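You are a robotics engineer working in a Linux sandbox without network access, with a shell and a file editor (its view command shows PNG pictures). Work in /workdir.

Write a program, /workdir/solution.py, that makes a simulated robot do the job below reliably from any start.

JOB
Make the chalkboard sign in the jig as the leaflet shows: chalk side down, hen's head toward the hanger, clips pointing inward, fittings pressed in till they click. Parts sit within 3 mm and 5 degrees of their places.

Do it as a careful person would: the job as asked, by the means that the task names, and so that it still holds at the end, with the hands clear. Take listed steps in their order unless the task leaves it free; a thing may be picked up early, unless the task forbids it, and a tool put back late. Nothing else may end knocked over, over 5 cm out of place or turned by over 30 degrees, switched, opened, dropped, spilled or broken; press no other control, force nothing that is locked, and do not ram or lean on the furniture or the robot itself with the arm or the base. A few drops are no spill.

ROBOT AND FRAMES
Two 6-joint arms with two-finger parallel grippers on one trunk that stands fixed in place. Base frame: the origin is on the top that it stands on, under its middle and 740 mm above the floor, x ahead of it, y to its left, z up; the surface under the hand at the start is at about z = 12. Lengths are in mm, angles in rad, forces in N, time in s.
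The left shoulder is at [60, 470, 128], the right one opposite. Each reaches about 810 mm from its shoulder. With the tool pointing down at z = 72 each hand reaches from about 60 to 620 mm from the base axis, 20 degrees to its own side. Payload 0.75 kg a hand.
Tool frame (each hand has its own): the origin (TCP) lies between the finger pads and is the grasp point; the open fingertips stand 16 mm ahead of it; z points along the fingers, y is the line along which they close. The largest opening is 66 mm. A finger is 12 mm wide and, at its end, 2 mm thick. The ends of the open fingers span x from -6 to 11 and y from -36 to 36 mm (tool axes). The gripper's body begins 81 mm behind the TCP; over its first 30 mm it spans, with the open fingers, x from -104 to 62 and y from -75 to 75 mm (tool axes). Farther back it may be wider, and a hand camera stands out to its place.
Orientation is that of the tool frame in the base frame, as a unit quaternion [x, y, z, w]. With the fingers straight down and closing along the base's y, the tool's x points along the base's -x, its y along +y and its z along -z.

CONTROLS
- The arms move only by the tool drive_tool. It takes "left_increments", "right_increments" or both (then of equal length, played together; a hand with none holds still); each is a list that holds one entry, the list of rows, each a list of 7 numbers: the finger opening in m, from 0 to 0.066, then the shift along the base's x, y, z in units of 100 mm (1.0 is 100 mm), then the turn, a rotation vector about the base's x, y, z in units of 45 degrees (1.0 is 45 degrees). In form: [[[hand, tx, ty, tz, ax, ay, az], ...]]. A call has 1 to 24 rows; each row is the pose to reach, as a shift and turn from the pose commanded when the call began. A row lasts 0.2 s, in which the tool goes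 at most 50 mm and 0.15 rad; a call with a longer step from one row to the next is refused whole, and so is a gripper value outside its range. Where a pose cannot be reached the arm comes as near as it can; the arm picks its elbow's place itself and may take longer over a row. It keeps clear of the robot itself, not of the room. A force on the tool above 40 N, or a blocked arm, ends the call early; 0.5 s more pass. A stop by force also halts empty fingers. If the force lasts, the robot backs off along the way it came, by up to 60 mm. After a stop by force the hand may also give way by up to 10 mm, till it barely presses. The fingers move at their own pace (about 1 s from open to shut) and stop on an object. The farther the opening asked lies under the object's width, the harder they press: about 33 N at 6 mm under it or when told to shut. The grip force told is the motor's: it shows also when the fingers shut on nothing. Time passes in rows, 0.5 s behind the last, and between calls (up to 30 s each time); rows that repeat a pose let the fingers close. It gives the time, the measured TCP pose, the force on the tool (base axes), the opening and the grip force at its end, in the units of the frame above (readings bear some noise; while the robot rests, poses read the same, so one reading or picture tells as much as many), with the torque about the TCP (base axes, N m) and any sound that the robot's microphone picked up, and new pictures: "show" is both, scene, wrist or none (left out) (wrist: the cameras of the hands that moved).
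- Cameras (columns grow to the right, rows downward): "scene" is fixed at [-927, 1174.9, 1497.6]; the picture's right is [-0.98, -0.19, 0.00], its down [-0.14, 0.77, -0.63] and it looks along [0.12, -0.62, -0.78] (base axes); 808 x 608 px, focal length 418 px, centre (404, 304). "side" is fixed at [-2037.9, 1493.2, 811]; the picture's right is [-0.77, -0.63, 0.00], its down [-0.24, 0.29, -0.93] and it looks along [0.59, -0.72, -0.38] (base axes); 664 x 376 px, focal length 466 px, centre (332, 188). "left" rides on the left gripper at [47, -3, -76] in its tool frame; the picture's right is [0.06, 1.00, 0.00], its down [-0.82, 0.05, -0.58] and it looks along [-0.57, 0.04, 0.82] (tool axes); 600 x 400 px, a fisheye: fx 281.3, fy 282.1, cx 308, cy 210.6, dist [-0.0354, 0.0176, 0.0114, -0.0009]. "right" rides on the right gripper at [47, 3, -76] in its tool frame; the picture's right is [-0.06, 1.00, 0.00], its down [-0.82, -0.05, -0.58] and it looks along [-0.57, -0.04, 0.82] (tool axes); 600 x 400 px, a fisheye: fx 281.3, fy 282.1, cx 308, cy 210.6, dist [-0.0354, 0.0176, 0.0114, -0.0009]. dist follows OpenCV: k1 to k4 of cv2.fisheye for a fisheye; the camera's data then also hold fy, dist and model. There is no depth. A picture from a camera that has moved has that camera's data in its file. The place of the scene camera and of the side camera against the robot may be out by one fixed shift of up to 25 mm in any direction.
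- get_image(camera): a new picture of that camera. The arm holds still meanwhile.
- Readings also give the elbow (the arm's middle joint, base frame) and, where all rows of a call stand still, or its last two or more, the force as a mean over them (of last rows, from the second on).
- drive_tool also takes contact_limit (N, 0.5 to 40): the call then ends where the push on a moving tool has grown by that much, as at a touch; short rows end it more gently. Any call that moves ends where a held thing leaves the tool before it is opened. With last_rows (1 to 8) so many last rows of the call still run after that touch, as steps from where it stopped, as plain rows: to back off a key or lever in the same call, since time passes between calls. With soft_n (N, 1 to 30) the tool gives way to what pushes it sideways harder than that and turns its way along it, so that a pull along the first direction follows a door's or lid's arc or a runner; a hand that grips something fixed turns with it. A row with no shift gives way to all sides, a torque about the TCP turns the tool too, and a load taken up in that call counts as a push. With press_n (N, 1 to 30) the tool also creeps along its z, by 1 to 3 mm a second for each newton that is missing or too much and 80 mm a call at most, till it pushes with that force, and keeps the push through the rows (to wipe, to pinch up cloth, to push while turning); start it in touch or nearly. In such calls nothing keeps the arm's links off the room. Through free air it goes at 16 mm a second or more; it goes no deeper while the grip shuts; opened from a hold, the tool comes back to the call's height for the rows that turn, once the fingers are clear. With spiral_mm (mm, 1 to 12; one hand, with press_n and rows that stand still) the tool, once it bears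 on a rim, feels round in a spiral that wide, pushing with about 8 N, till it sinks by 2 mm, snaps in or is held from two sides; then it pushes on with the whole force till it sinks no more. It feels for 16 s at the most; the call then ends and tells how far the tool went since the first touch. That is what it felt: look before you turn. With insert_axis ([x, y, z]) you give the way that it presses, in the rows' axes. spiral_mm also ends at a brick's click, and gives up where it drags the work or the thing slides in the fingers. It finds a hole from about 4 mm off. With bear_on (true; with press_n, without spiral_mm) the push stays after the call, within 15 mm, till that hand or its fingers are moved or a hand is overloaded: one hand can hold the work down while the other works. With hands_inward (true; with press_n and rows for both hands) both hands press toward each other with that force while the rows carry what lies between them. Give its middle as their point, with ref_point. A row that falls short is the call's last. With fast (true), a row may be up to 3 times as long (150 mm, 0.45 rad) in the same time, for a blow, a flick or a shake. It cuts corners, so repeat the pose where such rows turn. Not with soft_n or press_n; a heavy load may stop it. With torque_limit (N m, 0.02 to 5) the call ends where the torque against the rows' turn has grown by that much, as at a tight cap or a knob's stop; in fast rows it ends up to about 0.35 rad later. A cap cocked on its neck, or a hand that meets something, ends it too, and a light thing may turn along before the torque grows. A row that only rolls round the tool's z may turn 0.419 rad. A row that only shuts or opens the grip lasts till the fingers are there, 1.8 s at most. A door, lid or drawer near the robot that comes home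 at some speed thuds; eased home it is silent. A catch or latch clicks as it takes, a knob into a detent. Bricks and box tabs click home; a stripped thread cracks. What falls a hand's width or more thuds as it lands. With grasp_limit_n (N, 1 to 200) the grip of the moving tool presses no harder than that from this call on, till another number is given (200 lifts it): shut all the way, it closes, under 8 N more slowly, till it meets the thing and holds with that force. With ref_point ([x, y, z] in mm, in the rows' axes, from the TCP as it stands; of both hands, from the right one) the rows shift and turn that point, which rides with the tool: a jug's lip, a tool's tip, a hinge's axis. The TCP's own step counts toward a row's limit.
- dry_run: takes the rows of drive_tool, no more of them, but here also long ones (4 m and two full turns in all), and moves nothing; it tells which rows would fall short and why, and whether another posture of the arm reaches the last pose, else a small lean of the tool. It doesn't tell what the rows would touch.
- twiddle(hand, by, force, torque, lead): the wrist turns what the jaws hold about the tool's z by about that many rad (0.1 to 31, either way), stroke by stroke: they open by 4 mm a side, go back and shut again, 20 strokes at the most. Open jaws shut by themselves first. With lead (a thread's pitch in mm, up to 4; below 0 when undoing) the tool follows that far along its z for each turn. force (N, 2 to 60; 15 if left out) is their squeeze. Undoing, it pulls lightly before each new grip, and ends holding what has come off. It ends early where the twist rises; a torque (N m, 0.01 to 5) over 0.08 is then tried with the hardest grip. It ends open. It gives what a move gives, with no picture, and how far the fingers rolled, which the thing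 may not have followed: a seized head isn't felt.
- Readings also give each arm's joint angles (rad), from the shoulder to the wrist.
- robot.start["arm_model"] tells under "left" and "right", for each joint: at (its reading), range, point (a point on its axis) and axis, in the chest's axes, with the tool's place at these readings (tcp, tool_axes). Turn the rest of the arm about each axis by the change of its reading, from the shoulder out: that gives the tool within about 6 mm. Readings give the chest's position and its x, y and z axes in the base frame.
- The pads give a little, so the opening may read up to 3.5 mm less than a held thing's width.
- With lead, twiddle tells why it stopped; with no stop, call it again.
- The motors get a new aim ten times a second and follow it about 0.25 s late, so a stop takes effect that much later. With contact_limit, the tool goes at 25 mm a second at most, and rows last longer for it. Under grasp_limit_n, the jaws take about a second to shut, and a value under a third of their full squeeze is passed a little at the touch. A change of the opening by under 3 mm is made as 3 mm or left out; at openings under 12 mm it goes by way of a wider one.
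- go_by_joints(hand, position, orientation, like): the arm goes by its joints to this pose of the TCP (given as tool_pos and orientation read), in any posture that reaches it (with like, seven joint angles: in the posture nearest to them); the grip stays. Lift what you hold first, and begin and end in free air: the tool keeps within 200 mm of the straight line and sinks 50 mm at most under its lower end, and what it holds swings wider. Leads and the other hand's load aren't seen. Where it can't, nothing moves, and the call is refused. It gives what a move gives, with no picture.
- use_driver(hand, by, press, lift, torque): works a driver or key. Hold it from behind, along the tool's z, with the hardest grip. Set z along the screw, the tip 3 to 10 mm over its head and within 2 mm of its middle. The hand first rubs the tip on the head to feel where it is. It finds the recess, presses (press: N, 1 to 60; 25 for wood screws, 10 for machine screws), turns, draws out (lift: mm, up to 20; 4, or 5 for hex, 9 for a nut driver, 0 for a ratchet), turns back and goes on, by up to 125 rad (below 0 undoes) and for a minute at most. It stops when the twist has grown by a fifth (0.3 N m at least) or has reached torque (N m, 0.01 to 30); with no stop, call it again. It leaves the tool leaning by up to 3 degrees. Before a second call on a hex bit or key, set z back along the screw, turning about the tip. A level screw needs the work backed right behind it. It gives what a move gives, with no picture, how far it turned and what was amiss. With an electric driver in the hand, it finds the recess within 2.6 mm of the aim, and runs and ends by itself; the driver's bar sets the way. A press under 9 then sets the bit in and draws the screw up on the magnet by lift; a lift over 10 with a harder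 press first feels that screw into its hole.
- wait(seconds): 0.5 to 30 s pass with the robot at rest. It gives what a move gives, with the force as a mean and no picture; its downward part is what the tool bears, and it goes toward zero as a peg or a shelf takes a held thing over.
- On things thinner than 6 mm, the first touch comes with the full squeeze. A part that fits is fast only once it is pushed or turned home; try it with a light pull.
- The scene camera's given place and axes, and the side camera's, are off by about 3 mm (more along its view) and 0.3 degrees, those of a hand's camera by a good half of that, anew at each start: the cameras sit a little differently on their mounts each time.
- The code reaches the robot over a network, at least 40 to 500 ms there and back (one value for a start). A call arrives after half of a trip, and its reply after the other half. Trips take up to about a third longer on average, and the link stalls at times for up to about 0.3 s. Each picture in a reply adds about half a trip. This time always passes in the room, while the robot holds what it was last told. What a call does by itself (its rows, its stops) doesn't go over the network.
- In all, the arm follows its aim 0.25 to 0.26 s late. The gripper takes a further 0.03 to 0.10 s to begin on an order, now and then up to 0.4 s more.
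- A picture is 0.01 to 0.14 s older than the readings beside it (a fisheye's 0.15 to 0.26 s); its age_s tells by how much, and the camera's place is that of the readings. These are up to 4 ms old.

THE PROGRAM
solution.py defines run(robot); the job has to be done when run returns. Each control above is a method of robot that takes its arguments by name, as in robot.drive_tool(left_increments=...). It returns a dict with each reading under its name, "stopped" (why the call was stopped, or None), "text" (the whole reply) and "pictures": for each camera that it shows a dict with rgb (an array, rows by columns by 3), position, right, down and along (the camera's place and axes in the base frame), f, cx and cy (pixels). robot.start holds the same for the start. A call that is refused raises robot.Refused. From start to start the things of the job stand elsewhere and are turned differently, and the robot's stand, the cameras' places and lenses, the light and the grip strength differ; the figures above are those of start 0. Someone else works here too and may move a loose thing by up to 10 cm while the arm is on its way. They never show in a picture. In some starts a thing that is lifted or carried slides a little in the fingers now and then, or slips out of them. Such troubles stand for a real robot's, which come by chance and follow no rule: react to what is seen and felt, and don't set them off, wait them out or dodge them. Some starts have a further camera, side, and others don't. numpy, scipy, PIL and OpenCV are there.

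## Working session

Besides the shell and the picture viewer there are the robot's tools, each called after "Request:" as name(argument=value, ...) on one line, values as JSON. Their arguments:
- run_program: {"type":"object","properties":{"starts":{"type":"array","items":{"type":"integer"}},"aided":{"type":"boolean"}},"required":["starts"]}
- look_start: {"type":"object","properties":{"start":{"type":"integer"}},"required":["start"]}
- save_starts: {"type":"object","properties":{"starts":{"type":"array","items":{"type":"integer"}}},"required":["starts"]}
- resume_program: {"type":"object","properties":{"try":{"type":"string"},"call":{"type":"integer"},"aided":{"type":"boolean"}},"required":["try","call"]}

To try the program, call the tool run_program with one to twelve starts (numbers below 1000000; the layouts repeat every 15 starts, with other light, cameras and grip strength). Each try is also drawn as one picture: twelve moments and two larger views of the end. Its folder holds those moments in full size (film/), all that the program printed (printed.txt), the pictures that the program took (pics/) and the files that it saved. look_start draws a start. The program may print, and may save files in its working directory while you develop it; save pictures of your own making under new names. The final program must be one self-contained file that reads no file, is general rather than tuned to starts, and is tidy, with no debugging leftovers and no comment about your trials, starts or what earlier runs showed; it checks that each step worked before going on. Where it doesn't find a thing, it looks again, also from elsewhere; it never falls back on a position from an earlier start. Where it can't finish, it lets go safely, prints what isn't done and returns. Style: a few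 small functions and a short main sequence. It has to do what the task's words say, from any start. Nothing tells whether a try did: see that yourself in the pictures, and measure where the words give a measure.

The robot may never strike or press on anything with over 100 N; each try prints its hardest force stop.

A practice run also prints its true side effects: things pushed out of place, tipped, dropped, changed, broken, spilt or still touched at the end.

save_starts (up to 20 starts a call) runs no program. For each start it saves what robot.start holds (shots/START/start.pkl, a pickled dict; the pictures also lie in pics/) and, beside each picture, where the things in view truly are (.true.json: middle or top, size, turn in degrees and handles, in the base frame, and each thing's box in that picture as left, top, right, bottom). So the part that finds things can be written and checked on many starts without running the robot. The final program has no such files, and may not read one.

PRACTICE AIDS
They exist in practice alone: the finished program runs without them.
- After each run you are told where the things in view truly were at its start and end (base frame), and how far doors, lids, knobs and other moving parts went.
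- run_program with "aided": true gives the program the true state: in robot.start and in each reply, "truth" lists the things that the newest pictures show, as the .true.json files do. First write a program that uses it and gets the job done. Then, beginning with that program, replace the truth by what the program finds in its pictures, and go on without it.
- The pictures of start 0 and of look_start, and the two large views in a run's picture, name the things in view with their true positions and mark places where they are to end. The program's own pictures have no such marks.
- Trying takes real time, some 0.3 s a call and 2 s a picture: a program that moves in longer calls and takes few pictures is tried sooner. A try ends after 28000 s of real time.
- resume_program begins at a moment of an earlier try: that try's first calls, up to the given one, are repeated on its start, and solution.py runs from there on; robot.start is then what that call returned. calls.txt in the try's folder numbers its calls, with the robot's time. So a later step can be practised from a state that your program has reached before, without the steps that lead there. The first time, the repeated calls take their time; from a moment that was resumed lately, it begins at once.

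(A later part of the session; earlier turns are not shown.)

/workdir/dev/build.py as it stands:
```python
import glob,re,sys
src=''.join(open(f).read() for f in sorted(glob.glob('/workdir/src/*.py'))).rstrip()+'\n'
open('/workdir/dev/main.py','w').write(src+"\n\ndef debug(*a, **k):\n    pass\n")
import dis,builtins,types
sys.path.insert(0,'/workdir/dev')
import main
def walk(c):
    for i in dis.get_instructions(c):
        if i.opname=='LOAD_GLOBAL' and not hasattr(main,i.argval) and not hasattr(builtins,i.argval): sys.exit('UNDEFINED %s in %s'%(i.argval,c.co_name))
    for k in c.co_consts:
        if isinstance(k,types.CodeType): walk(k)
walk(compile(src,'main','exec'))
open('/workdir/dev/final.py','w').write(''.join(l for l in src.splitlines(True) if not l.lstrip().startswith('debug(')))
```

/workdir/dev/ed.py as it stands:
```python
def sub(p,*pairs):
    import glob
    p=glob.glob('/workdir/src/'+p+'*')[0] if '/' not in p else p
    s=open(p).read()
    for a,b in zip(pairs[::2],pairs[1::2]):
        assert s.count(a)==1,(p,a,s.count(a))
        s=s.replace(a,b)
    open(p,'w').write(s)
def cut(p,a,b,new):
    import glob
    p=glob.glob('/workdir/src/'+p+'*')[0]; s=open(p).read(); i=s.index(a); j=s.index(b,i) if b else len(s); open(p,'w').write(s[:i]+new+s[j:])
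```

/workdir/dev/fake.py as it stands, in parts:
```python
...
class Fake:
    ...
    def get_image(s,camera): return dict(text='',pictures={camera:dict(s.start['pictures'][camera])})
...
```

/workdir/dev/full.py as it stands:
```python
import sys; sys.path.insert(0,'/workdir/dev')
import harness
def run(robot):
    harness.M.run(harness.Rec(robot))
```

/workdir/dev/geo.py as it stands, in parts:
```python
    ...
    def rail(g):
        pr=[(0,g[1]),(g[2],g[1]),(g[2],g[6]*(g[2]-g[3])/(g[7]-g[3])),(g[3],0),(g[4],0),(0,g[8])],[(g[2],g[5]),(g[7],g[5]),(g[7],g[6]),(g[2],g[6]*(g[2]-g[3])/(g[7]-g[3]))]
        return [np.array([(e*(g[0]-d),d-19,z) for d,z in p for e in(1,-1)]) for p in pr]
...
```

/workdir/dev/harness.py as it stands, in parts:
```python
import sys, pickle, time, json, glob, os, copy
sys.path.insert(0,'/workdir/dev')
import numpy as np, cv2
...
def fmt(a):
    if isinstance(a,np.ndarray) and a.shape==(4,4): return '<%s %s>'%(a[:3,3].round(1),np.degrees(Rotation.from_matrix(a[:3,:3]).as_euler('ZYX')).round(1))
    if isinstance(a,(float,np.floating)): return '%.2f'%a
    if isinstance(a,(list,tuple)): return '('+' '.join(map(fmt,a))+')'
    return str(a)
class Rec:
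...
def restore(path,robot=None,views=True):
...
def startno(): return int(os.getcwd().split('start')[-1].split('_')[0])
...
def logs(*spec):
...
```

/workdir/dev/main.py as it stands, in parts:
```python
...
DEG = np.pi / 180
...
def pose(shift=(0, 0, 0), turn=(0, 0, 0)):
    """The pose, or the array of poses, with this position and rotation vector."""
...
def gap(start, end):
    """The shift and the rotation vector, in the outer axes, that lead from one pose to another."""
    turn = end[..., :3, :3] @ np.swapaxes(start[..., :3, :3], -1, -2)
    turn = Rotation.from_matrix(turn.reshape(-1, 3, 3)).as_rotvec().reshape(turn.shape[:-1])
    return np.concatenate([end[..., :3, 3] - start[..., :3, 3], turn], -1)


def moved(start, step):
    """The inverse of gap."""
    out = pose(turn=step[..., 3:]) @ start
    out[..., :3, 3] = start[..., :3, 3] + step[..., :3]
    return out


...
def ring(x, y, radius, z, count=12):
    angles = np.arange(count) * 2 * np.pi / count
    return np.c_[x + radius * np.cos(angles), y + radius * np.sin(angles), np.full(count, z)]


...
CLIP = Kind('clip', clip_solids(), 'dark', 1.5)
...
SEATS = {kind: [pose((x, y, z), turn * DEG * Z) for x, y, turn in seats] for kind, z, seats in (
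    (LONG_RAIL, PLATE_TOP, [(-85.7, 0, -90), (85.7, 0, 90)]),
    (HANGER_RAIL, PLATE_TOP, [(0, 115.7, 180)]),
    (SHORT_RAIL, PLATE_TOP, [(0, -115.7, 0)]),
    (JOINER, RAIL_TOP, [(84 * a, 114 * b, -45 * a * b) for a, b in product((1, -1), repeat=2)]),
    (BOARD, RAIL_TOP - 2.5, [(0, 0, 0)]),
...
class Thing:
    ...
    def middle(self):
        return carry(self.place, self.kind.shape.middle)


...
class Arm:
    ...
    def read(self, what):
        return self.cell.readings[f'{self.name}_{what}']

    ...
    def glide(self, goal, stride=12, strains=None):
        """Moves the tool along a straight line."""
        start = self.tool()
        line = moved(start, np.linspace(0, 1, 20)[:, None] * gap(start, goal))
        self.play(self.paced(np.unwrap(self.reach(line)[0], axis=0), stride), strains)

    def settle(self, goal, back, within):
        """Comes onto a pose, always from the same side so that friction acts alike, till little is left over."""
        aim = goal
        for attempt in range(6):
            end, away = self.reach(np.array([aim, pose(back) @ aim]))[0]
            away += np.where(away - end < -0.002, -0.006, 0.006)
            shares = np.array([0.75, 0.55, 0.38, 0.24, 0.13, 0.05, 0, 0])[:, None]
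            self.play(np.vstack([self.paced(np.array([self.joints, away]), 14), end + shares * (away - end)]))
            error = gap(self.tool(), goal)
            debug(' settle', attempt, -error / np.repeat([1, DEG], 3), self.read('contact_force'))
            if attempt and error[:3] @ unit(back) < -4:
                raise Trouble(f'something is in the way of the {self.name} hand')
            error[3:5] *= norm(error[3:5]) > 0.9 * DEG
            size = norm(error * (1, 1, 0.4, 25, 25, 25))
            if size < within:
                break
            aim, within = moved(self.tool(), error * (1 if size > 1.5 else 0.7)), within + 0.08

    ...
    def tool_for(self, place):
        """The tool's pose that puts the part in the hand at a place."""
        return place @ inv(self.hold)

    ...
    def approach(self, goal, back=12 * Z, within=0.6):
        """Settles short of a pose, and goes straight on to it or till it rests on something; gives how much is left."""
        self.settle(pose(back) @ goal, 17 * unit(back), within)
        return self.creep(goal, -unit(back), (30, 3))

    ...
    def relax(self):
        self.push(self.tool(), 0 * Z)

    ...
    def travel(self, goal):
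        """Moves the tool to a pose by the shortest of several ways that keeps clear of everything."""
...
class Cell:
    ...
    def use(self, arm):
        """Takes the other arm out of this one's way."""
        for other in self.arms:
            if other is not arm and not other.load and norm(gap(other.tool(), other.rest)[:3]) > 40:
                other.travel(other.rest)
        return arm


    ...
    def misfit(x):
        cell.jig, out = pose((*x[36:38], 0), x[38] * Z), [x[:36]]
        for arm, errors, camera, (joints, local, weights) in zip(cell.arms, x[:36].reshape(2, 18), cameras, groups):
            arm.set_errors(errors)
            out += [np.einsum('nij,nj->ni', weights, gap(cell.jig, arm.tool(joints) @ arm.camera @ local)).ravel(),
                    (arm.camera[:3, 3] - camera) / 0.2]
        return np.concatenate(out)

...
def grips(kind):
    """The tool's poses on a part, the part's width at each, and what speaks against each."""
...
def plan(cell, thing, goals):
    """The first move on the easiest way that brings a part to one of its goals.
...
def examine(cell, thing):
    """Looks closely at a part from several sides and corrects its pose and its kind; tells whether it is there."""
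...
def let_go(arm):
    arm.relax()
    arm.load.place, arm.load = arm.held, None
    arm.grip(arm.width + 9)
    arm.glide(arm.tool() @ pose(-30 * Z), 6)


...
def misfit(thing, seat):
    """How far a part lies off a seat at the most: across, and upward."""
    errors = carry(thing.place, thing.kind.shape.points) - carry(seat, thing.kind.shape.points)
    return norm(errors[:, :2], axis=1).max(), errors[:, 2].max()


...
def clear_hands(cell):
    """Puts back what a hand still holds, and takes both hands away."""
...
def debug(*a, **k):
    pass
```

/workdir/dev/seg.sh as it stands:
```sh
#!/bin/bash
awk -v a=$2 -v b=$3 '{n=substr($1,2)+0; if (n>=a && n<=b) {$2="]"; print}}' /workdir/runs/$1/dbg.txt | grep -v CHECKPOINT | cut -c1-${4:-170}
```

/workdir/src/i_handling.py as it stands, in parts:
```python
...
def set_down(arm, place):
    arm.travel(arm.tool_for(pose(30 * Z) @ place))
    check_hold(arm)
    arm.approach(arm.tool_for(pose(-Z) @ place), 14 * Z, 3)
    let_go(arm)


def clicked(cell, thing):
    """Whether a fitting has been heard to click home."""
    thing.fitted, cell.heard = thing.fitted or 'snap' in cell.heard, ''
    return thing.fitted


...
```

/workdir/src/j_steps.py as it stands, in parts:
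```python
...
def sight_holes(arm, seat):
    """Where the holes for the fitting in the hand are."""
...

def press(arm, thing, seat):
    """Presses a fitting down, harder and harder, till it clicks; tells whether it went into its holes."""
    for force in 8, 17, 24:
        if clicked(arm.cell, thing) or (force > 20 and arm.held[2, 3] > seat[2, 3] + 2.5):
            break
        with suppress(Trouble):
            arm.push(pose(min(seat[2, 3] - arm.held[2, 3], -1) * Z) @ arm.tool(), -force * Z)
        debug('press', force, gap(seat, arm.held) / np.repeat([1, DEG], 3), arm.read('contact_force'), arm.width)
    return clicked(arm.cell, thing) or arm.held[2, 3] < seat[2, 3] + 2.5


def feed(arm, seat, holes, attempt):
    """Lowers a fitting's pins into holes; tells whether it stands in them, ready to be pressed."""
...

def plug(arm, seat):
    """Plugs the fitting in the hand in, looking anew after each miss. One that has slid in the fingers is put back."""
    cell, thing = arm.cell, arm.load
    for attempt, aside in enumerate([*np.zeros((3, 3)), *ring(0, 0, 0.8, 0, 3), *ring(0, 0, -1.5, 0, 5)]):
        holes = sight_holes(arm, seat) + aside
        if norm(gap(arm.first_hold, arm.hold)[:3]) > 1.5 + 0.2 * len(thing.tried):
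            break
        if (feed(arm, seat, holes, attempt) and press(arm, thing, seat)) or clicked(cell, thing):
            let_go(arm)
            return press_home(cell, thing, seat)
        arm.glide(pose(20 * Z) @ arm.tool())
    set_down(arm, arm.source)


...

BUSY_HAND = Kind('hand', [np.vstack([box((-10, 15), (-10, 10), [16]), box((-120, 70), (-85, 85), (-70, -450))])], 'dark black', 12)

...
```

```bash
cd /workdir && cat > solution.py <<'E'
import sys; sys.path.insert(0,'/workdir/dev')
from harness import *
def run(robot):
    r=Rec(robot,596); cell,_=restore('/workdir/runs/033_start27/n596.pkl',r,views=False)
    def tr(tag):
        p=r.get_image(camera='scene'); print(tag,[(t['centre'],t['yaw']) for t in p.get('truth',[]) if 'clip' in t['name'] or 'long' in t['name']])
    tr('start')
    clips=[t for t in cell.things if t.kind is CLIP and t.fitted]
    for t in clips:
        seat=min((cell.jig@s for s in SEATS[CLIP]),key=lambda s:misfit(t,s))
        print('before',gap(seat,t.place)/np.repeat([1,DEG],3)); print(examine(cell,t),gap(seat,t.place)/np.repeat([1,DEG],3), fmt(seat))
        t.seat=seat
    t=min(clips,key=lambda t:t.middle[0]); seat=t.seat
    turn=gap(seat,t.place)[5]
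    t.place=moved(seat,gap(seat,t.place)*(1,1,0,0,0,1))
    arm,grip,skew,target=plan(cell,t,[seat])
    tool,width=(c[grip] for c in grips(CLIP)[:2])
    arm.opening=width+9
    cell.use(arm).travel(t.place@tool@pose(-32*Z))
    goal=t.place@tool
    print(arm.approach(goal,-14*goal[:3,2],0.9)); arm.grip(0); print(arm.width); tr('gripped')
    arm.load,arm.hold=t,inv(arm.tool())@t.place
    for k in range(2):
        arm.glide(arm.tool_for(moved(arm.held,np.r_[0,0,0,0,0,-gap(seat,arm.held)[5]])),1); print(gap(seat,arm.held)/np.repeat([1,DEG],3),arm.read('contact_force'),arm.read('moment'),arm.width)
        tr('turned')
    let_go(arm); arm.travel(arm.rest); tr('free')
    print(examine(cell,t),gap(seat,t.place)/np.repeat([1,DEG],3)); print([l for l in cell.heard.split('\n') if 'heard' in l])
    clear_hands(cell)
E
```

```text
(no output)
```

Request:
resume_program(try="033_start27", call=596, aided=true)

```text
start 27: the program ran to its end; ended at 1691 s after 32 calls; force stops 0; side effects: none; picture: runs/034_start27/film.png
truly, at the start (base frame, mm): long rail middle [117.0, 232.0, 11.0], turned -92.0 degrees; short rail middle [214.0, 306.0, 11.0], turned -84.0 degrees; long rail middle [385.0, 358.0, 11.0], turned -91.0 degrees; hanger rail middle [601.0, 358.0, 11.0], turned -142.0 degrees; hen chalkboard middle [475.0, -285.0, 78.0], turned -90.0 degrees; bow tie joiner middle [270.0, -444.0, 11.0], turned -130.0 degrees; bow tie joiner middle [424.0, -344.0, 11.0], turned 30.0 degrees; bow tie joiner middle [393.0, -503.0, 11.0], turned 107.0 degrees; bow tie joiner middle [342.0, -142.0, 15.0], turned -144.0 degrees; retaining clip middle [140.0, 46.0, 7.0], turned -126.0 degrees; retaining clip middle [523.0, -11.0, 7.0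], turned -53.0 degrees; retaining clip middle [422.0, -267.0, 7.0], turned -88.0 degrees; retaining clip middle [560.0, -252.0, 7.0], turned 180.0 degrees; picture hanger middle [72.0, -225.0, 11.0], turned 110.0 degrees; leaflet middle [634.0, 30.0, 133.0], turned -90.0 degrees; orange pumpkin slat middle [305.0, -513.0, 78.0], turned 0.0 degrees
truly, at the end (base frame, mm): long rail middle [264.0, 31.0, 23.0], turned -90.0 degrees; short rail middle [350.0, -86.0, 23.0], turned 0.0 degrees; long rail middle [436.0, 29.0, 23.0], turned 90.0 degrees; hanger rail middle [350.0, 146.0, 23.0], turned 180.0 degrees; hen chalkboard middle [349.0, 31.0, 32.0], turned -90.0 degrees; bow tie joiner middle [434.0, 143.0, 35.0], turned -90.0 degrees; bow tie joiner middle [266.0, -83.0, 35.0], turned 88.0 degrees; bow tie joiner middle [266.0, 144.0, 35.0], turned 0.0 degrees; bow tie joiner middle [434.0, -84.0, 35.0], turned 180.0 degrees; retaining clip middle [274.0, 84.0, 36.0], turned -83.0 degrees; retaining clip middle [523.0, -11.0, 7.0], turned -53.0 degrees; retaining clip middle [422.0, -267.0, 7.0], turned -88.0 degrees; retaining clip middle [426.0, -23.0, 36.0], turned 90.0 degrees; picture hanger middle [72.0, -225.0, 11.0], turned 110.0 degrees; orange pumpkin slat middle [305.0, -513.0, 78.0], turned 0.0 degrees; cream pumpkin slat middle [305.0, -554.0, 78.0], turned 0.0 degrees
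start [([264.0, 30.0, 23.0], -90.0), ([436.0, 29.0, 23.0], 90.0), ([274.0, 83.0, 36.0], -83.0), ([523.0, -11.0, 7.0], -53.0), ([422.0, -267.0, 7.0], -88.0), ([426.0, -23.0, 36.0], 90.0)]
before [-0.06 -0.06  0.59  0.75  0.26 -0.35]
True [-0.46  0.18 -0.7   4.86  1.61  1.6 ] <[434.5 -19.2  34. ] [90.2  0.   0. ]>
before [ 0.05  0.79 -1.88  0.45 -0.72  0.24]
True [ 0.55  0.2  -1.41 -0.   -0.    7.81] <[265.6  84.3  34. ] [-89.8   0.    0. ]>
-0.7377060141381305
12.9
gripped [([264.0, 30.0, 23.0], -90.0), ([436.0, 29.0, 23.0], 90.0), ([274.0, 83.0, 36.0], -83.0), ([523.0, -11.0, 7.0], -53.0), ([422.0, -267.0, 7.0], -88.0), ([426.0, -23.0, 36.0], 90.0)]
[ 0.96  0.6   0.03 -0.31  0.51  3.69] [0.6, -0.4, 6.3] [0.31, 0.04, 0.55] 13.0
turned [([264.0, 31.0, 23.0], -90.0), ([436.0, 29.0, 23.0], 90.0), ([274.0, 83.0, 36.0], -85.0), ([523.0, -11.0, 7.0], -53.0), ([422.0, -267.0, 7.0], -88.0), ([426.0, -23.0, 36.0], 90.0)]
[ 1.19  0.64  0.02 -0.3   0.47  0.82] [-2.7, 3.6, 4.2] [-0.01, -0.05, 0.7] 13.5
turned [([264.0, 31.0, 23.0], -90.0), ([436.0, 29.0, 23.0], 90.0), ([274.0, 83.0, 36.0], -85.0), ([523.0, -11.0, 7.0], -53.0), ([422.0, -267.0, 7.0], -88.0), ([426.0, -23.0, 36.0], 90.0)]
free [([264.0, 31.0, 23.0], -90.0), ([436.0, 29.0, 23.0], 90.0), ([274.0, 84.0, 36.0], -83.0), ([523.0, -11.0, 7.0], -53.0), ([422.0, -267.0, 7.0], -88.0), ([426.0, -23.0, 36.0], 90.0)]
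True [ 1.4   0.08 -1.64 -0.   -0.    7.56]
[]
```

```bash
cd /workdir && cp dev/full.py solution.py; dev/seg.sh 033_start27 734 806 130 | grep -vE 'settle|approach'; echo; dev/seg.sh 033_start29 735 803 130 | grep -vE 'settle|approach'; echo; dev/seg.sh 033_start28 349 410 130 | grep -vE 'settle|approach'; echo; dev/seg.sh 033_start27 305 330 130 | grep -vE 'settle|approach';  echo; dev/seg.sh 033_start28 295 320 130 | grep -vE 'settle|approach'; echo; dev/seg.sh 033_start29 325 368 130
```

```text
[734 ] examine hanger <[ 71.6 -221.6 9. ] [-69.9 1. -4.9]> 0.59 [ -0.3 0.71 -1.09 -15.27 -3.8 -178.79]
[734 ] misfit 479.99 -24.03
[734 ] plan hanger 3.00 1.50 0 2 1 54 0.39 lean (35.15 40.00) [0. 0. 0.] <[349.8 153.6 34. ] [0.2 0. 0. ]>
[736 ] take [-0.32 -0.57 -0.03 0. -0. 0.02] 0.41
[740 ] gripped 54 53.80 32.70 [-0.16 -0.09 1.06 0.28 0.68 -0.05]
[746 ] hold [ 0.19 0.14 -0.01 0.04 0.09 -0.4 ] 0.40 53.80
[746 ] holes [0. 0.] [-0.25 -0.25] [1.08 0.74] pitch 41.75
[751 ] fed False [ 0. 0. -0.34] [ 0.74 0.2 8.55 0.48 -0.08 0.03] (-1.20 -3.00 9.80)
[754 ] hold [ 0.55 0.17 -0.28 0.02 0.55 -0.16] 0.35 53.80
[754 ] holes [0.5 0.75] [0.25 0.75] [1.18 0.73] pitch 41.75
[758 ] fed False [0. 0. 0.] [ 1.12 -0.03 9.08 0.62 0.32 -0.08] (2.60 1.20 10.90)
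[761 ] hold [-0.15 0. 0.03 -0.06 0.19 0.39] 0.38 53.80
[761 ] holes [0.5 1. ] [0.25 1. ] [1.1 0.76] pitch 41.75
[767 ] fed False [0. 0. 0.] [ 0.77 -0.19 8.64 0.51 0.09 -0.36] (2.10 0.20 10.80)
[770 ] hold [-0.13 0.09 0.05 -0.02 0.16 0.34] 0.39 53.80
[770 ] holes [0.75 0.75] [0.25 0.75] [1.1 0.74] pitch 41.50
[774 ] fed False [0. 0. 0.] [ 1. 0.3 9.1 0.56 0.21 -0.4 ] (-5.40 -9.50 7.10)
[777 ] hold [ 0.55 0.17 -0.26 0.06 0.56 -0.25] 0.40 53.80
[777 ] holes [1. 0.75] [0.5 0.75] [1.12 0.71] pitch 41.50
[782 ] fed False [0. 0. 0.] [ 1.21 2.16 10.18 1.29 0.27 -0.45] (4.70 6.20 10.20)
[785 ] hold [-0.15 0.22 0.02 -0.01 0.2 0.3 ] 0.39 53.80
[785 ] holes [0.75 0.75] [0.5 0.5] [1.08 0.9 ] pitch 41.75
[790 ] fed True [ 0. 0. -0.34] [ 0.23 -0.39 5.21 0.17 -0.16 0.15] (0.40 1.20 4.10)
[791 ] press 8 [ 0.08 -0.78 0.54 0.61 0.28 -0.3 ] (-2.60 -3.50 11.00) 53.80
[792 ] press 17 [-0.32 -0.87 0.27 0.91 0.29 -0.15] (6.70 12.30 19.20) 53.80
[793 ] press 24 [-0.57 -0.87 0.17 1.26 0.25 -0.12] (8.20 14.10 26.00) 53.80
[804 ] press 8 [ 0.09 0.14 -0.1 -0.12 -0.2 0. ] (-0.20 0.70 14.70) 0.00
[805 ] NOTE heard: snap
[805 ] press 17 [-0.34 0.23 -0.99 -0.33 -0.34 0. ] (3.20 -3.10 24.50) 0.00

[735 ] examine hanger <[ 17.3 -99.4 11. ] [ 1.3 -9.2 1.7]> 0.50 [-1.31 2.64 1.09 3.89 -9.07 0.42]
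[735 ] misfit 384.33 -18.52
[735 ] plan hanger 2.92 1.63 0 2 1 54 0.19 lean (32.85 30.00) [0. 0. 0.] <[309.4 147.4 34. ] [-0.1 0. 0. ]>
[737 ] take [ 1.21 0.23 -0.03 0.02 0.01 -2.46] 0.41
[745 ] gripped 54 54.60 33.10 [-1.52 -1.05 0.66 -0.27 -0.11 0.12]
[751 ] hold [ 0.79 0.35 0.17 -0.09 -0.11 0.86] 0.47 54.60
[751 ] holes [0.5 0.25] [-0.25 0.25] [1.37 0.97] pitch 41.25
[759 ] fed False [ 0. 0. -0.] [ 0.51 2.75 12.35 1.45 -0.46 -0.07] (3.70 6.00 11.00)
[762 ] hold [ 1.35 0.37 -0.14 -0.18 0.43 1.42] 0.39 54.60
[762 ] holes [0.75 0. ] [0. 0.] [1.22 1. ] pitch 41.25
[767 ] fed False [ 0. 0. -0.] [ 1.23 0.75 7.22 0.82 -0.62 0.07] (-1.80 -2.50 2.90)
[770 ] hold [ 1.09 0.37 0.17 -0.18 -0.02 1.48] 0.46 54.60
[770 ] holes [-1. -0.25] [-1.5 -0.25] [0.99 0.91] pitch 41.50
[774 ] fed False [ 0. 0. -0.] [ 2.38 0.62 7.25 1.1 -0.47 -0.08] (-0.10 -0.50 4.50)
[777 ] hold [ 1.02 0.34 0.19 -0.17 -0.01 1.53] 0.43 54.60
[777 ] holes [-1. -1.] [-1.5 -1. ] [1.22 0.88] pitch 41.50
[785 ] fed True [ 0. 0. -0.] [ 1.52 1.25 6.74 1.34 -0.58 0.1 ] (2.60 5.80 4.70)
[786 ] press 8 [ 1.4 0.8 5.37 2.25 -0.49 -0.48] (0.80 3.00 16.00) 54.20
[787 ] press 17 [ 0.83 -0.08 0.69 2.71 -0.51 -1.22] (5.30 11.30 22.40) 54.20
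[788 ] press 24 [ 1.03 -0.34 0.58 2.97 -0.52 -1.45] (2.20 5.40 27.70) 54.20
[800 ] press 8 [ 0.1 0.2 -0.1 0. 0. 0.1] (3.70 -4.10 14.80) 0.00
[801 ] NOTE heard: snap
[801 ] press 17 [-0.14 0.77 -0.92 0.16 0.05 0.26] (0.20 2.60 19.80) 0.00

[349 ] examine joiner <[ 407.3 -478.4 10.4] [133.9 0. -0. ]> 0.72 [ 1.42 0.29 -0.3 4.23 -5.26 0.76]
[349 ] misfit 410.16 -23.63
[349 ] plan joiner 4.17 2.00 1 2 1 38 0.39 lean (20.00 20.00) [0. 0. 0.] <[431.6 -82.8 34. ] [-134.9 0. 0. ]>
[352 ] take [ 0.31 0.13 -0.06 -0.01 0. -0.69] 0.72
[355 ] gripped 38 36.90 33.30 [ 0.47 0.1 0.56 0.33 0.17 -0.08]
[359 ] hold [ 1.5 -0. 0.26 0.04 -0.77 0.01] 0.35 36.90
[359 ] holes [-0.25 1.25] [-0.5 0.5] [0.82 1.03] pitch 24.71
[364 ] fed False [0. 0. 0.82] [ 2.63 0.4 13.55 0.72 -1.07 0.32] (-0.10 2.50 18.30)
[367 ] hold [ 1.16 -0.14 0.18 -0.01 -0. -0.36] 0.51 36.90
[367 ] holes [0.25 1.75] [0. 1.] [0.87 1.12] pitch 24.71
[374 ] fed False [0. 0. 0.82] [ 1.08 0.49 13.39 0.67 -0.9 0.37] (-0.90 2.80 18.50)
[377 ] hold [ 1.09 -0.03 0.15 0.05 0.27 -0.4 ] 0.53 36.90
[377 ] holes [0.5 2. ] [0.5 1.5] [0.91 1.07] pitch 24.36
[381 ] fed False [0. 0. 0.83] [ 1.11 0.89 13.54 0.93 -0.87 -0.1 ] (-1.40 1.20 14.10)
[384 ] hold [ 1.09 -0.1 -0.03 0.01 0.27 -0.48] 0.49 36.90
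[384 ] holes [0.25 1.75] [0.75 1.75] [0.85 1.06] pitch 23.65
[391 ] fed False [0. 0. 0.86] [ 0.7 0.56 13.17 0.66 -1.13 0.17] (-0.30 4.90 18.00)
[394 ] hold [ 0.98 0. -0.04 0.05 0.38 -0.45] 0.53 36.90
[394 ] holes [0.75 1.75] [1. 1.75] [0.84 1.1 ] pitch 23.82
[400 ] fed False [0. 0. 0.43] [ 1.42 -0.09 12.84 0.43 -0.66 0.19] (-0.50 1.80 17.00)
[403 ] hold [ 0.73 -0.07 0.12 -0. 0.52 -0.28] 0.53 36.90
[403 ] holes [0.5 2. ] [1. 1.75] [0.88 1.08] pitch 23.83
[407 ] fed True [0. 0. 1.28] [-0.63 1.02 3.99 0.57 -0.75 -0.07] (4.50 8.20 10.30)
[408 ] NOTE heard: snap
[408 ] press 8 [-0.59 2.36 2.98 0.73 -0.95 0.87] (-0.60 0.00 16.30) 36.90

[305 ] gripped 13 12.10 33.10 [ 1.08 -0.07 1.01 -0.15 -0.66 0.23]
[310 ] hold [-0.74 -0.06 -0.03 -0.01 0.11 -0.06] 0.65 12.10
[310 ] holes [0. 0.75] [0.25 0.75] [0.96 0.74] pitch 23.82
[313 ] fed True [0. 0. 0.43] [ 0.28 -0.14 4.51 0.14 0.03 0.1 ] (-0.30 1.80 4.00)
[314 ] press 8 [-0.04 0.59 0.67 0.49 0.14 0.23] (-1.30 -8.90 11.50) 12.10
[315 ] press 17 [-0.19 0.43 0.6 0.73 0.26 0. ] (0.20 1.00 21.70) 12.10
[316 ] press 24 [-0.28 0.34 0.59 1.18 0.42 -0.04] (1.40 1.90 28.10) 12.10
[327 ] press 8 [ 0.01 0.07 -0.1 -0.27 -0.24 0. ] (-1.90 3.60 16.90) 0.00
[328 ] NOTE heard: snap
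[328 ] press 17 [ 0.18 0.66 -0.8 -0.49 -0.38 0.1 ] (4.20 -2.70 27.00) 0.00

[298 ] gripped 38 36.90 33.30 [-0.18 -1.87 3.11 0.49 0.15 0.06]
[301 ] hold [ 0.09 0.11 0.16 0.03 -0.31 -0.07] 0.58 36.90
[301 ] holes [-0.25 0.25] [-0.25 -0.5 ] [1.08 1.1 ] pitch 23.47
[305 ] fed True [ 0. 0. -1.29] [-0.33 0.18 4.45 0.06 -0.26 0.09] (2.50 -0.80 3.70)
[306 ] press 8 [-0.86 0.33 0.66 -0.19 -0.29 -0.95] (0.00 0.20 13.10) 36.90
[307 ] press 17 [-0.94 0.3 0.46 -0.34 -0.36 -0.84] (1.80 -3.50 24.40) 36.90
[308 ] press 24 [-1.02 0.26 0.46 -0.49 -0.42 -0.84] (3.90 -4.90 30.60) 36.90
[317 ] press 8 [ 0.14 0.24 -0.1 -0.14 -0.09 0.11] (1.30 -2.70 16.60) 0.00
[318 ] NOTE heard: snap
[318 ] press 17 [ 0.18 0.49 -1.3 -0.28 -0.17 0.11] (2.10 -3.90 25.40) 0.00

[325 ] settle 2 [-1.26 0.57 0.31 0.44 -0.19 0.26] (-1.60 1.60 4.00)
[326 ] settle 3 [ 0.69 0.59 0.32 0.28 -0.06 0.07] (-1.00 -0.10 3.20)
[327 ] approach [0.85 0.57 0.87 0.32 0.01 0.06] (-2.10 1.60 3.80)
[328 ] gripped 38 36.90 33.10 [-1.23 -0.68 -0.3 -0.17 0.24 -0.12]
[333 ] hold [-0.69 0.13 -0.26 0.04 0.32 -0.3 ] 0.52 36.90
[333 ] holes [-0.25 1.5 ] [0. 0.75] [0.62 0.85] pitch 23.29
[334 ] settle 0 [-0.86 2.14 1.16 0.25 0.2 0.32] (0.20 -0.10 3.50)
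[335 ] settle 1 [0.61 0.32 0.85 0.16 0.11 0.01] (1.50 2.20 3.70)
[336 ] settle 2 [-1.73 0.38 -0.37 0.02 0.23 -0.03] (0.50 2.60 2.90)
[337 ] settle 3 [ 1.07 -0.24 -0.68 0.16 0.12 0.03] (0.30 -0.40 3.00)
[338 ] settle 4 [-0.33 -1.95 -2.95 -0.48 0.3 -0.2 ] (-6.70 -13.90 0.70)
[339 ] settle 5 [0.88 2.29 5.1 0.1 0.1 0.3 ] (-0.50 0.10 3.20)
[339 ] TROUBLE something is in the way of the right hand
[343 ] hold [-0.75 0.08 -0.3 0.03 0.19 -0.23] 0.69 36.90
[343 ] holes [0.25 0.5 ] [ 0.5 -0.5] [0.79 1.12] pitch 23.12
[344 ] settle 0 [-1.75 1.22 0.57 -0. -0.22 0.03] (-2.80 -7.40 1.30)
[345 ] settle 1 [ 1.34 0.94 3.9 0.28 -0.18 0.13] (0.30 2.30 3.20)
[346 ] settle 2 [ 0.66 -0.36 -3.79 -0. -0.15 -0.3 ] (-3.00 -6.20 1.10)
[347 ] settle 3 [-0.04 -0.51 2.78 0.23 -0.29 0.13] (0.50 1.30 3.60)
[348 ] settle 4 [-0.25 -0.28 0.14 0.06 -0.24 0.21] (-0.70 -1.20 3.30)
[349 ] approach [ 0.46 0.07 1.05 0.31 -0.39 0.02] (0.40 -1.00 5.10)
[350 ] approach [ 0.57 0.1 0.85 0.49 -0.42 -0.03] (2.50 4.80 4.10)
[350 ] fed True [0. 0. 1.31] [ 0.67 0.2 4.98 0.49 -0.42 -0.03] (2.50 4.80 4.10)
[351 ] press 8 [ 1.12 -0.24 -0.38 0.5 -0.43 0.8 ] (-0.50 0.00 11.80) 36.90
[352 ] press 17 [ 1.51 -0.35 -0.43 0.64 -0.63 0.74] (-0.70 -1.40 20.70) 36.90
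[353 ] press 24 [ 1.79 -0.43 -0.21 0.68 -0.72 0.74] (3.30 10.70 28.00) 36.90
[361 ] settle 0 [ 3.32 -1.18 2.2 0.05 -0.19 -0.11] (1.80 -1.20 4.20)
[362 ] settle 1 [-0.19 1.52 0.49 0. -0.29 0.08] (1.30 -1.30 2.70)
[363 ] approach [-1.3 1.26 3.01 -0.13 -0.35 0.17] (3.50 -2.50 13.50)
[364 ] approach [-1.2 1.17 3.01 -0.18 -0.45 0.17] (-3.00 2.60 14.20)
[365 ] press 8 [-0.2 0.1 -0. 0. 0. 0. ] (-3.50 4.90 13.70) 0.00
[366 ] NOTE heard: snap
[366 ] press 17 [ 0.01 0.41 -1. 0. -0. 0.11] (1.60 0.00 24.20) 0.00
```

```bash
cd /workdir && grep -h "out of reach" runs/03[123]*/dbg.txt | cut -c1-260 | head -20; cat > dev/t39.py <<'E'
from harness import *
for d in sorted(glob.glob('/workdir/runs/03[123]*')):
    f=d.split('/')[-1]
    for r in logs((f,9999)):
        if 'out of reach' in r['text']:
            h='right' if 'right hand out' in r['text'] else 'left'
            print(f,r['n'],h,np.round(r[h+'_joint angles'],2),np.round(r[h+'_tool_pos']),np.round(r[h+'_contact_force']))
E
cd dev && python3 t39.py; cd ..; dev/seg.sh 033_start28 440 512 130
```

```text
[379 1182s/172] NOTE right hand out of reach, approached as far as the arm can: row 2 (row 2: joint 6 at its end (1 is at the shoulder); short by 12.0 mm and 0.017 rad)
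[419 1503s/183] NOTE right hand out of reach, approached as far as the arm can: row 3 (row 3: joint 6 at its end (1 is at the shoulder); short by 12.0 mm and 0.017 rad)
[536 1615s/192] NOTE right hand out of reach, approached as far as the arm can: row 8 (row 8: joint 6 at its end (1 is at the shoulder); short by 7.0 mm and 0.07 rad)
[538 1619s/192] NOTE right hand out of reach, approached as far as the arm can: row 2 (row 2: joint 6 at its end (1 is at the shoulder); short by 6.0 mm and 0.0 rad)
[464 1386s/217] NOTE right hand out of reach, approached as far as the arm can: row 4 (row 4: joint 6 at its end (1 is at the shoulder); short by 5.0 mm and 0.017 rad)
[653 2251s/458] NOTE right hand out of reach, approached as far as the arm can: row 5 (row 5: the arm would meet the robot's body; short by 4.0 mm and 0.0 rad)
[654 2252s/458] NOTE right hand out of reach, approached as far as the arm can: row 3 (row 3: the arm would meet the robot's body; short by 3.0 mm and 0.0 rad)
[666 2275s/463] NOTE right hand out of reach, approached as far as the arm can: row 5 (row 5: the arm would meet the robot's body; short by 5.0 mm and 0.0 rad)
[667 2276s/463] NOTE right hand out of reach, approached as far as the arm can: row 2 (row 2: the arm would meet the robot's body; short by 4.0 mm and 0.0 rad)
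[678 2370s/506] NOTE right hand out of reach, approached as far as the arm can: row 5 (row 5: the arm would meet the robot's body; short by 5.0 mm and 0.0 rad)
[679 2371s/506] NOTE right hand out of reach, approached as far as the arm can: row 2 (row 2: the arm would meet the robot's body; short by 3.0 mm and 0.0 rad)
[689 2479s/552] NOTE right hand out of reach, approached as far as the arm can: row 5 (row 5: the arm would meet the robot's body; short by 4.0 mm and 0.0 rad)
[690 2480s/552] NOTE right hand out of reach, approached as far as the arm can: row 2 (row 2: the arm would meet the robot's body; short by 4.0 mm and 0.0 rad)
031_start18 379 right [0.95 0.16 0.   2.15 1.21 0.1  3.03] [319. -78.  73.] [-0.  4. -3.]
032_start24 419 right [ 1.11  0.3   0.    2.11 -2.14  0.53 -3.05] [360. -60.  81.] [-0.  2. -5.]
032_start25 536 right [0.84 0.28 0.   2.   1.2  0.35 3.06] [344. -60.  66.] [-1. -2. -4.]
032_start25 538 right [0.8  0.2  0.   2.04 1.18 0.39 3.06] [344. -77.  88.] [ 1.  2. -5.]
033_start29 464 right [ 0.99  0.12  0.    2.19 -2.09  0.22 -3.02] [352. -92. 102.] [ 0.  2. -4.]
033_start35 653 right [ 0.76 -0.03  0.    2.5  -0.31  1.19 -0.34] [ 205. -410.   27.] [1. 2. 4.]
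033_start35 654 right [ 0.76 -0.03  0.    2.5  -0.31  1.19 -0.34] [ 204. -410.   26.] [1. 2. 4.]
033_start35 666 right [ 0.76 -0.03  0.    2.5  -0.31  1.19 -0.34] [ 204. -410.   27.] [1. 2. 3.]
033_start35 667 right [ 0.76 -0.03  0.    2.5  -0.31  1.19 -0.34] [ 204. -410.   26.] [1. 1. 4.]
033_start35 678 right [ 0.8   0.02  0.    2.48 -0.33  1.25  2.84] [ 203. -412.   29.] [1. 2. 3.]
033_start35 679 right [ 0.8   0.02  0.    2.48 -0.33  1.25  2.84] [ 203. -412.   29.] [0. 1. 4.]
033_start35 689 right [ 0.77 -0.02  0.    2.5  -0.31  1.19 -0.33] [ 204. -410.   26.] [0. 2. 5.]
033_start35 690 right [ 0.77 -0.02  0.    2.5  -0.31  1.19 -0.33] [ 204. -410.   26.] [1. 1. 4.]
[441 ] board down (-4.20 -5.80 0.80)
[448 ] examine chalkboard <[350.4 33.2 33.1] [ 0.1 -2. -0.1]> 0.92 [ 3.02 2.06 1.6 -0.11 -2.02 -0.01]
[448 ] misfit 3.78 4.33
[453 ] settle 0 [ 0.9 -0.23 -0.03 -0.12 -0.2 -0.25] (1.30 -0.60 3.50)
[454 ] approach [ 0.96 -1.4 2.77 -0.22 -0.15 0.16] (1.30 -2.40 11.80)
[455 ] approach [ 1.06 -1.6 2.66 -0.43 -0.3 0.16] (0.80 -0.90 15.70)
[456 ] approach [ 4.33 2.62 0.1 0. -0. -0. ] (0.20 2.70 14.40)
[457 ] approach [ 4.54 2.33 -0.11 -0. -0.26 0.41] (2.50 0.70 14.60)
[458 ] approach [ 4.35 1.94 -0.12 -0.06 -0.37 0.67] (4.90 0.40 14.70)
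[459 ] approach [ 3.76 1.64 -0.03 -0.01 -0.53 1.03] (6.00 0.60 14.60)
[460 ] approach [ 3.27 1.25 -0.04 -0.06 -0.63 1.28] (6.30 -0.30 14.50)
[461 ] approach [ 2.78 0.46 -0.05 -0.01 -0.79 1.54] (7.40 1.60 13.70)
[462 ] approach [ 2.39 0.26 -0.06 0.09 -0.85 1.8 ] (4.50 4.90 12.50)
[463 ] approach [ 2.09 0.26 0.14 0.09 -0.85 1.95] (4.10 7.60 13.40)
[470 ] examine chalkboard <[349.2 29.7 33.7] [ 0.6 -2.1 0.1]> 0.78 [-1.25 -3.48 0.65 0.23 -0.05 0.58]
[470 ] misfit 3.56 5.05
[473 ] settle 0 [ 3.67 2.47 -4.78 0.38 0.01 0.06] (3.70 -8.00 3.10)
[474 ] settle 1 [ 1.07 -1.95 4.75 0.24 -0.28 0.06] (6.40 -12.30 0.70)
[474 ] TROUBLE something is in the way of the left hand
[480 ] examine chalkboard <[349.3 29.4 33.6] [ 0.6 -1.6 0.1]> 0.86 [ 0.11 -0.27 -0.17 -0.05 0.47 -0.06]
[480 ] misfit 3.65 4.21
[483 ] settle 0 [ 1.02 -1.34 -0.69 -0.16 -0.37 0.1 ] (1.40 -1.80 3.40)
[484 ] settle 1 [-0.75 1.75 -8.24 0.41 0.09 0.11] (2.50 -5.90 1.40)
[485 ] settle 2 [-0.41 -1.03 6.01 0.11 -0.2 -0.01] (2.10 -5.50 3.00)
[485 ] TROUBLE something is in the way of the left hand
[491 ] examine chalkboard <[349.2 30.2 33.4] [ 0.7 -1.8 -0.1]> 0.90 [-0.03 0.78 -0.21 -0.2 -0.25 0.1 ]
[491 ] misfit 3.42 4.40
[494 ] settle 0 [-1.07 0.69 -3.7 0.22 0.25 0.22] (2.30 -6.30 2.80)
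[495 ] settle 1 [-0.88 -1.09 1.68 0.19 0.14 -0.01] (-0.80 3.20 0.80)
[496 ] approach [-1. -1.61 2.06 -0.08 -0.03 -0.01] (3.30 -5.20 7.10)
[497 ] approach [-1. -1.61 1.96 -0.08 -0.03 -0.01] (3.30 -6.90 11.40)
[498 ] approach [ 2.06 -0.25 -0.7 -0.02 -0.12 0.11] (8.70 -17.50 3.10)
[499 ] approach [ 0.95 0.66 -0.8 -0.02 -0.12 0.11] (8.90 -16.50 2.60)
[506 ] examine chalkboard <[347.6 32.1 31.4] [ 0.3 0.3 -0.2]> 0.86 [-1.7 1.85 -1.98 -0.05 2.14 -0.42]
[506 ] misfit 1.28 0.55
```

```bash
cd /workdir && cat dev/ed.py && cat > /tmp/e.py <<'E'
import sys; sys.path.insert(0,'/workdir/dev')
from ed import *
cut('i_','def plug(arm, seat):','BUSY_HAND','''def grip_higher(arm, seat):
    """Lets a fitting right itself in its holes, and grips it anew with the fingertips well clear of the rail."""
    arm.relax()
    place = moved(seat, gap(seat, arm.held) * (1, 1, 0, 0, 0, 0))
    arm.grip(arm.width + 9)
    arm.approach(arm.tool_for(pose(4 * Z) @ place), within=0.9)
    arm.grip(0)
    arm.hold = inv(arm.tool()) @ place
    debug('regripped', arm.width, arm.read('contact_force'))


def plug(arm, seat):
    """Plugs the fitting in the hand in, looking anew after each miss. One that has slid in the fingers is put back."""
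    cell, thing = arm.cell, arm.load
    for attempt, aside in enumerate([*np.zeros((3, 3)), *ring(0, 0, 0.8, 0, 3), *ring(0, 0, -1.5, 0, 5)]):
        holes = sight_holes(arm, seat) + aside
        if norm(gap(arm.first_hold, arm.hold)[:3]) > 1.3 + 0.1 * (len(thing.tried) + attempt):
            break
        if (feed(arm, seat, holes, attempt) and press(arm, seat)) or clicked(cell, thing):
            if not clicked(cell, thing):
                grip_higher(arm, seat)
                press(arm, seat)
            return let_go(arm)
        arm.glide(pose(20 * Z) @ arm.tool())
    set_down(arm, arm.source)


''')
sub('i_','def press(arm, thing, seat):','def press(arm, seat):','if clicked(arm.cell, thing) or (force','if clicked(arm.cell, arm.load) or (force','return clicked(arm.cell, thing) or arm.held','return clicked(arm.cell, arm.load) or arm.held')
E
python3 /tmp/e.py && python3 dev/build.py && sed -n '/^def press/,/^BUSY/p' src/j_steps.py src/i_handling.py | head -80; ls runs/033_start28 runs/033_start29 | grep pkl | tr '\n' ' '
```

```text
def sub(p,*pairs):
    import glob
    p=glob.glob('/workdir/src/'+p+'*')[0] if '/' not in p else p
    s=open(p).read()
    for a,b in zip(pairs[::2],pairs[1::2]):
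        assert s.count(a)==1,(p,a,s.count(a))
        s=s.replace(a,b)
    open(p,'w').write(s)
def cut(p,a,b,new):
    import glob
    p=glob.glob('/workdir/src/'+p+'*')[0]; s=open(p).read(); i=s.index(a); j=s.index(b,i) if b else len(s); open(p,'w').write(s[:i]+new+s[j:])
log.pkl n109.pkl n117.pkl n133.pkl n148.pkl n158.pkl n165.pkl n186.pkl n198.pkl n205.pkl n218.pkl n233.pkl n240.pkl n252.pkl n259.pkl n273.pkl n285.pkl n299.pkl n319.pkl n333.pkl n344.pkl n356.pkl n411.pkl n424.pkl n443.pkl n465.pkl n475.pkl n486.pkl n501.pkl n506.pkl n521.pkl n530.pkl n543.pkl n555.pkl n568.pkl n577.pkl n588.pkl n601.pkl n609.pkl n624.pkl n637.pkl n650.pkl n659.pkl n674.pkl n690.pkl n74.pkl n762.pkl n770.pkl n786.pkl n795.pkl n99.pkl log.pkl n100.pkl n114.pkl n121.pkl n134.pkl n147.pkl n154.pkl n165.pkl n196.pkl n210.pkl n217.pkl n230.pkl n240.pkl n255.pkl n262.pkl n279.pkl n291.pkl n307.pkl n314.pkl n329.pkl n341.pkl n367.pkl n380.pkl n403.pkl n417.pkl n431.pkl n446.pkl n464.pkl n471.pkl n486.pkl n495.pkl n510.pkl n534.pkl n543.pkl n555.pkl n563.pkl n580.pkl n593.pkl n605.pkl n615.pkl n630.pkl n644.pkl n655.pkl n672.pkl n689.pkl n698.pkl n714.pkl n729.pkl n746.pkl n76.pkl n802.pkl Traceback (most recent call last):
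  File "/tmp/e.py", line 3, in <module>
    cut('i_','def plug(arm, seat):','BUSY_HAND','''def grip_higher(arm, seat):
    ~~~^^^^^^^^^^^^^^^^^^^^^^^^^^^^^^^^^^^^^^^^^^^^^^^^^^^^^^^^^^^^^^^^^^^^^^^
        """Lets a fitting right itself in its holes, and grips it anew with the fingertips well clear of the rail."""
        ^^^^^^^^^^^^^^^^^^^^^^^^^^^^^^^^^^^^^^^^^^^^^^^^^^^^^^^^^^^^^^^^^^^^^^^^^^^^^^^^^^^^^^^^^^^^^^^^^^^^^^^^^^^^^
    ...<24 lines>...
    
    
    ''')
    ^^^^
  File "/workdir/dev/ed.py", line 11, in cut
    p=glob.glob('/workdir/src/'+p+'*')[0]; s=open(p).read(); i=s.index(a); j=s.index(b,i) if b else len(s); open(p,'w').write(s[:i]+new+s[j:])
                                                               ~~~~~~~^^^
ValueError: substring not found
```

```bash
cd /workdir && sed -i "s/'i_'/'j_'/g" /tmp/e.py && python3 /tmp/e.py && python3 dev/build.py && cat > solution.py <<'E'
import sys; sys.path.insert(0,'/workdir/dev')
from harness import *
def run(robot):
    d='033_start%d'%startno()
    n=min(logs((d,9999)),key=lambda r:abs(r.get('time',-99)-robot.start['time']))['n']
    r=Rec(robot,n); cell,_=restore('/workdir/runs/%s/n%d.pkl'%(d,n),r,views=False)
    arm=next(a for a in cell.arms if a.load); t=arm.load; t.tried=t.tried*8
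    next(arm.errands)(); print(n,t.kind.name,t.fitted)
    clear_hands(cell)
E
echo ok
```

```text
ok
```

Request:
resume_program(try="033_start27", call=306)

```text
start 27: the program ran to its end; ended at 861 s after 25 calls; force stops 0; side effects: none; picture: runs/035_start27/film.png
truly, at the start (base frame, mm): long rail middle [117.0, 232.0, 11.0], turned -92.0 degrees; short rail middle [214.0, 306.0, 11.0], turned -84.0 degrees; long rail middle [385.0, 358.0, 11.0], turned -91.0 degrees; hanger rail middle [601.0, 358.0, 11.0], turned -142.0 degrees; hen chalkboard middle [475.0, -285.0, 78.0], turned -90.0 degrees; bow tie joiner middle [270.0, -444.0, 11.0], turned -130.0 degrees; bow tie joiner middle [424.0, -344.0, 11.0], turned 30.0 degrees; bow tie joiner middle [393.0, -503.0, 11.0], turned 107.0 degrees; bow tie joiner middle [342.0, -142.0, 15.0], turned -144.0 degrees; retaining clip middle [140.0, 46.0, 7.0], turned -126.0 degrees; retaining clip middle [523.0, -11.0, 7.0], turned -53.0 degrees; retaining clip middle [422.0, -267.0, 7.0], turned -88.0 degrees; retaining clip middle [560.0, -252.0, 7.0], turned 180.0 degrees; picture hanger middle [72.0, -225.0, 11.0], turned 110.0 degrees; leaflet middle [634.0, 30.0, 133.0], turned -90.0 degrees; orange pumpkin slat middle [305.0, -513.0, 78.0], turned 0.0 degrees
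truly, at the end (base frame, mm): long rail middle [264.0, 29.0, 23.0], turned -90.0 degrees; short rail middle [349.0, -87.0, 23.0], turned 0.0 degrees; long rail middle [436.0, 30.0, 23.0], turned 90.0 degrees; hanger rail middle [351.0, 146.0, 23.0], turned -180.0 degrees; hen chalkboard middle [475.0, -285.0, 78.0], turned -90.0 degrees; bow tie joiner middle [270.0, -444.0, 11.0], turned -130.0 degrees; bow tie joiner middle [266.0, -85.0, 35.0], turned 88.0 degrees; bow tie joiner middle [267.0, 143.0, 35.0], turned 0.0 degrees; bow tie joiner middle [342.0, -142.0, 15.0], turned -144.0 degrees; retaining clip middle [140.0, 46.0, 7.0], turned -126.0 degrees; retaining clip middle [523.0, -11.0, 7.0], turned -53.0 degrees; retaining clip middle [422.0, -267.0, 7.0], turned -88.0 degrees; retaining clip middle [560.0, -252.0, 7.0], turned 180.0 degrees; picture hanger middle [72.0, -225.0, 11.0], turned 110.0 degrees; orange pumpkin slat middle [305.0, -513.0, 78.0], turned 0.0 degrees; cream pumpkin slat middle [305.0, -554.0, 78.0], turned 0.0 degrees
306 joiner True
```

Request:
resume_program(try="033_start27", call=538)

```text
start 27: the program ran to its end; ended at 1573 s after 31 calls; force stops 0; side effects: none; picture: runs/036_start27/film.png
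truly, at the start (base frame, mm): long rail middle [117.0, 232.0, 11.0], turned -92.0 degrees; short rail middle [214.0, 306.0, 11.0], turned -84.0 degrees; long rail middle [385.0, 358.0, 11.0], turned -91.0 degrees; hanger rail middle [601.0, 358.0, 11.0], turned -142.0 degrees; hen chalkboard middle [475.0, -285.0, 78.0], turned -90.0 degrees; bow tie joiner middle [270.0, -444.0, 11.0], turned -130.0 degrees; bow tie joiner middle [424.0, -344.0, 11.0], turned 30.0 degrees; bow tie joiner middle [393.0, -503.0, 11.0], turned 107.0 degrees; bow tie joiner middle [342.0, -142.0, 15.0], turned -144.0 degrees; retaining clip middle [140.0, 46.0, 7.0], turned -126.0 degrees; retaining clip middle [523.0, -11.0, 7.0], turned -53.0 degrees; retaining clip middle [422.0, -267.0, 7.0], turned -88.0 degrees; retaining clip middle [560.0, -252.0, 7.0], turned 180.0 degrees; picture hanger middle [72.0, -225.0, 11.0], turned 110.0 degrees; leaflet middle [634.0, 30.0, 133.0], turned -90.0 degrees; orange pumpkin slat middle [305.0, -513.0, 78.0], turned 0.0 degrees
truly, at the end (base frame, mm): long rail middle [264.0, 30.0, 23.0], turned -90.0 degrees; short rail middle [350.0, -86.0, 23.0], turned 0.0 degrees; long rail middle [436.0, 29.0, 23.0], turned 90.0 degrees; hanger rail middle [350.0, 146.0, 23.0], turned -180.0 degrees; hen chalkboard middle [350.0, 30.0, 32.0], turned -90.0 degrees; bow tie joiner middle [434.0, 143.0, 35.0], turned -90.0 degrees; bow tie joiner middle [266.0, -84.0, 35.0], turned 88.0 degrees; bow tie joiner middle [266.0, 144.0, 35.0], turned 0.0 degrees; bow tie joiner middle [434.0, -85.0, 35.0], turned -180.0 degrees; retaining clip middle [274.0, 82.0, 36.0], turned -90.0 degrees; retaining clip middle [523.0, -11.0, 7.0], turned -53.0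 degrees; retaining clip middle [422.0, -267.0, 7.0], turned -88.0 degrees; retaining clip middle [426.0, -23.0, 36.0], turned 90.0 degrees; picture hanger middle [72.0, -225.0, 11.0], turned 110.0 degrees; orange pumpkin slat middle [305.0, -513.0, 78.0], turned 0.0 degrees; cream pumpkin slat middle [305.0, -554.0, 78.0], turned 0.0 degrees
538 clip True
```

Request:
resume_program(try="033_start29", call=746)

```text
start 29: the program ran to its end; ended at 2251 s after 52 calls; force stops 0; side effects: none; picture: runs/037_start29/film.png
truly, at the start (base frame, mm): long rail middle [201.0, 364.0, 11.0], turned -90.0 degrees; short rail middle [74.0, 216.0, 11.0], turned 67.0 degrees; long rail middle [308.0, 370.0, 11.0], turned 80.0 degrees; hanger rail middle [490.0, 381.0, 11.0], turned 133.0 degrees; hen chalkboard middle [425.0, -285.0, 78.0], turned -90.0 degrees; bow tie joiner middle [601.0, -255.0, 11.0], turned 14.0 degrees; bow tie joiner middle [156.0, 61.0, 11.0], turned -135.0 degrees; bow tie joiner middle [373.0, -382.0, 9.0], turned 152.0 degrees; bow tie joiner middle [50.0, -231.0, 11.0], turned -91.0 degrees; retaining clip middle [482.0, -233.0, 7.0], turned 6.0 degrees; retaining clip middle [431.0, -159.0, 7.0], turned -125.0 degrees; retaining clip middle [73.0, -300.0, 7.0], turned 92.0 degrees; retaining clip middle [457.0, -74.0, 7.0], turned -4.0 degrees; picture hanger middle [9.0, -99.0, 11.0], turned 1.0 degrees; leaflet middle [584.0, 30.0, 133.0], turned -90.0 degrees
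truly, at the end (base frame, mm): long rail middle [214.0, 30.0, 23.0], turned -90.0 degrees; short rail middle [299.0, -86.0, 23.0], turned 0.0 degrees; long rail middle [386.0, 30.0, 23.0], turned 90.0 degrees; hanger rail middle [300.0, 145.0, 23.0], turned 180.0 degrees; hen chalkboard middle [300.0, 30.0, 32.0], turned -90.0 degrees; bow tie joiner middle [216.0, -84.0, 35.0], turned 89.0 degrees; bow tie joiner middle [216.0, 143.0, 35.0], turned 1.0 degrees; bow tie joiner middle [384.0, 144.0, 35.0], turned -90.0 degrees; bow tie joiner middle [383.0, -84.0, 35.0], turned -1.0 degrees; retaining clip middle [376.0, -22.0, 36.0], turned 90.0 degrees; retaining clip middle [376.0, 82.0, 36.0], turned 90.0 degrees; retaining clip middle [224.0, 81.0, 36.0], turned -90.0 degrees; retaining clip middle [224.0, -22.0, 36.0], turned -90.0 degrees; picture hanger middle [300.0, 150.0, 35.0], turned 0.0 degrees; orange pumpkin slat middle [255.0, -509.0, 78.0], turned 0.0 degrees; cream pumpkin slat middle [255.0, -554.0, 78.0], turned 0.0 degrees
746 hanger True
```

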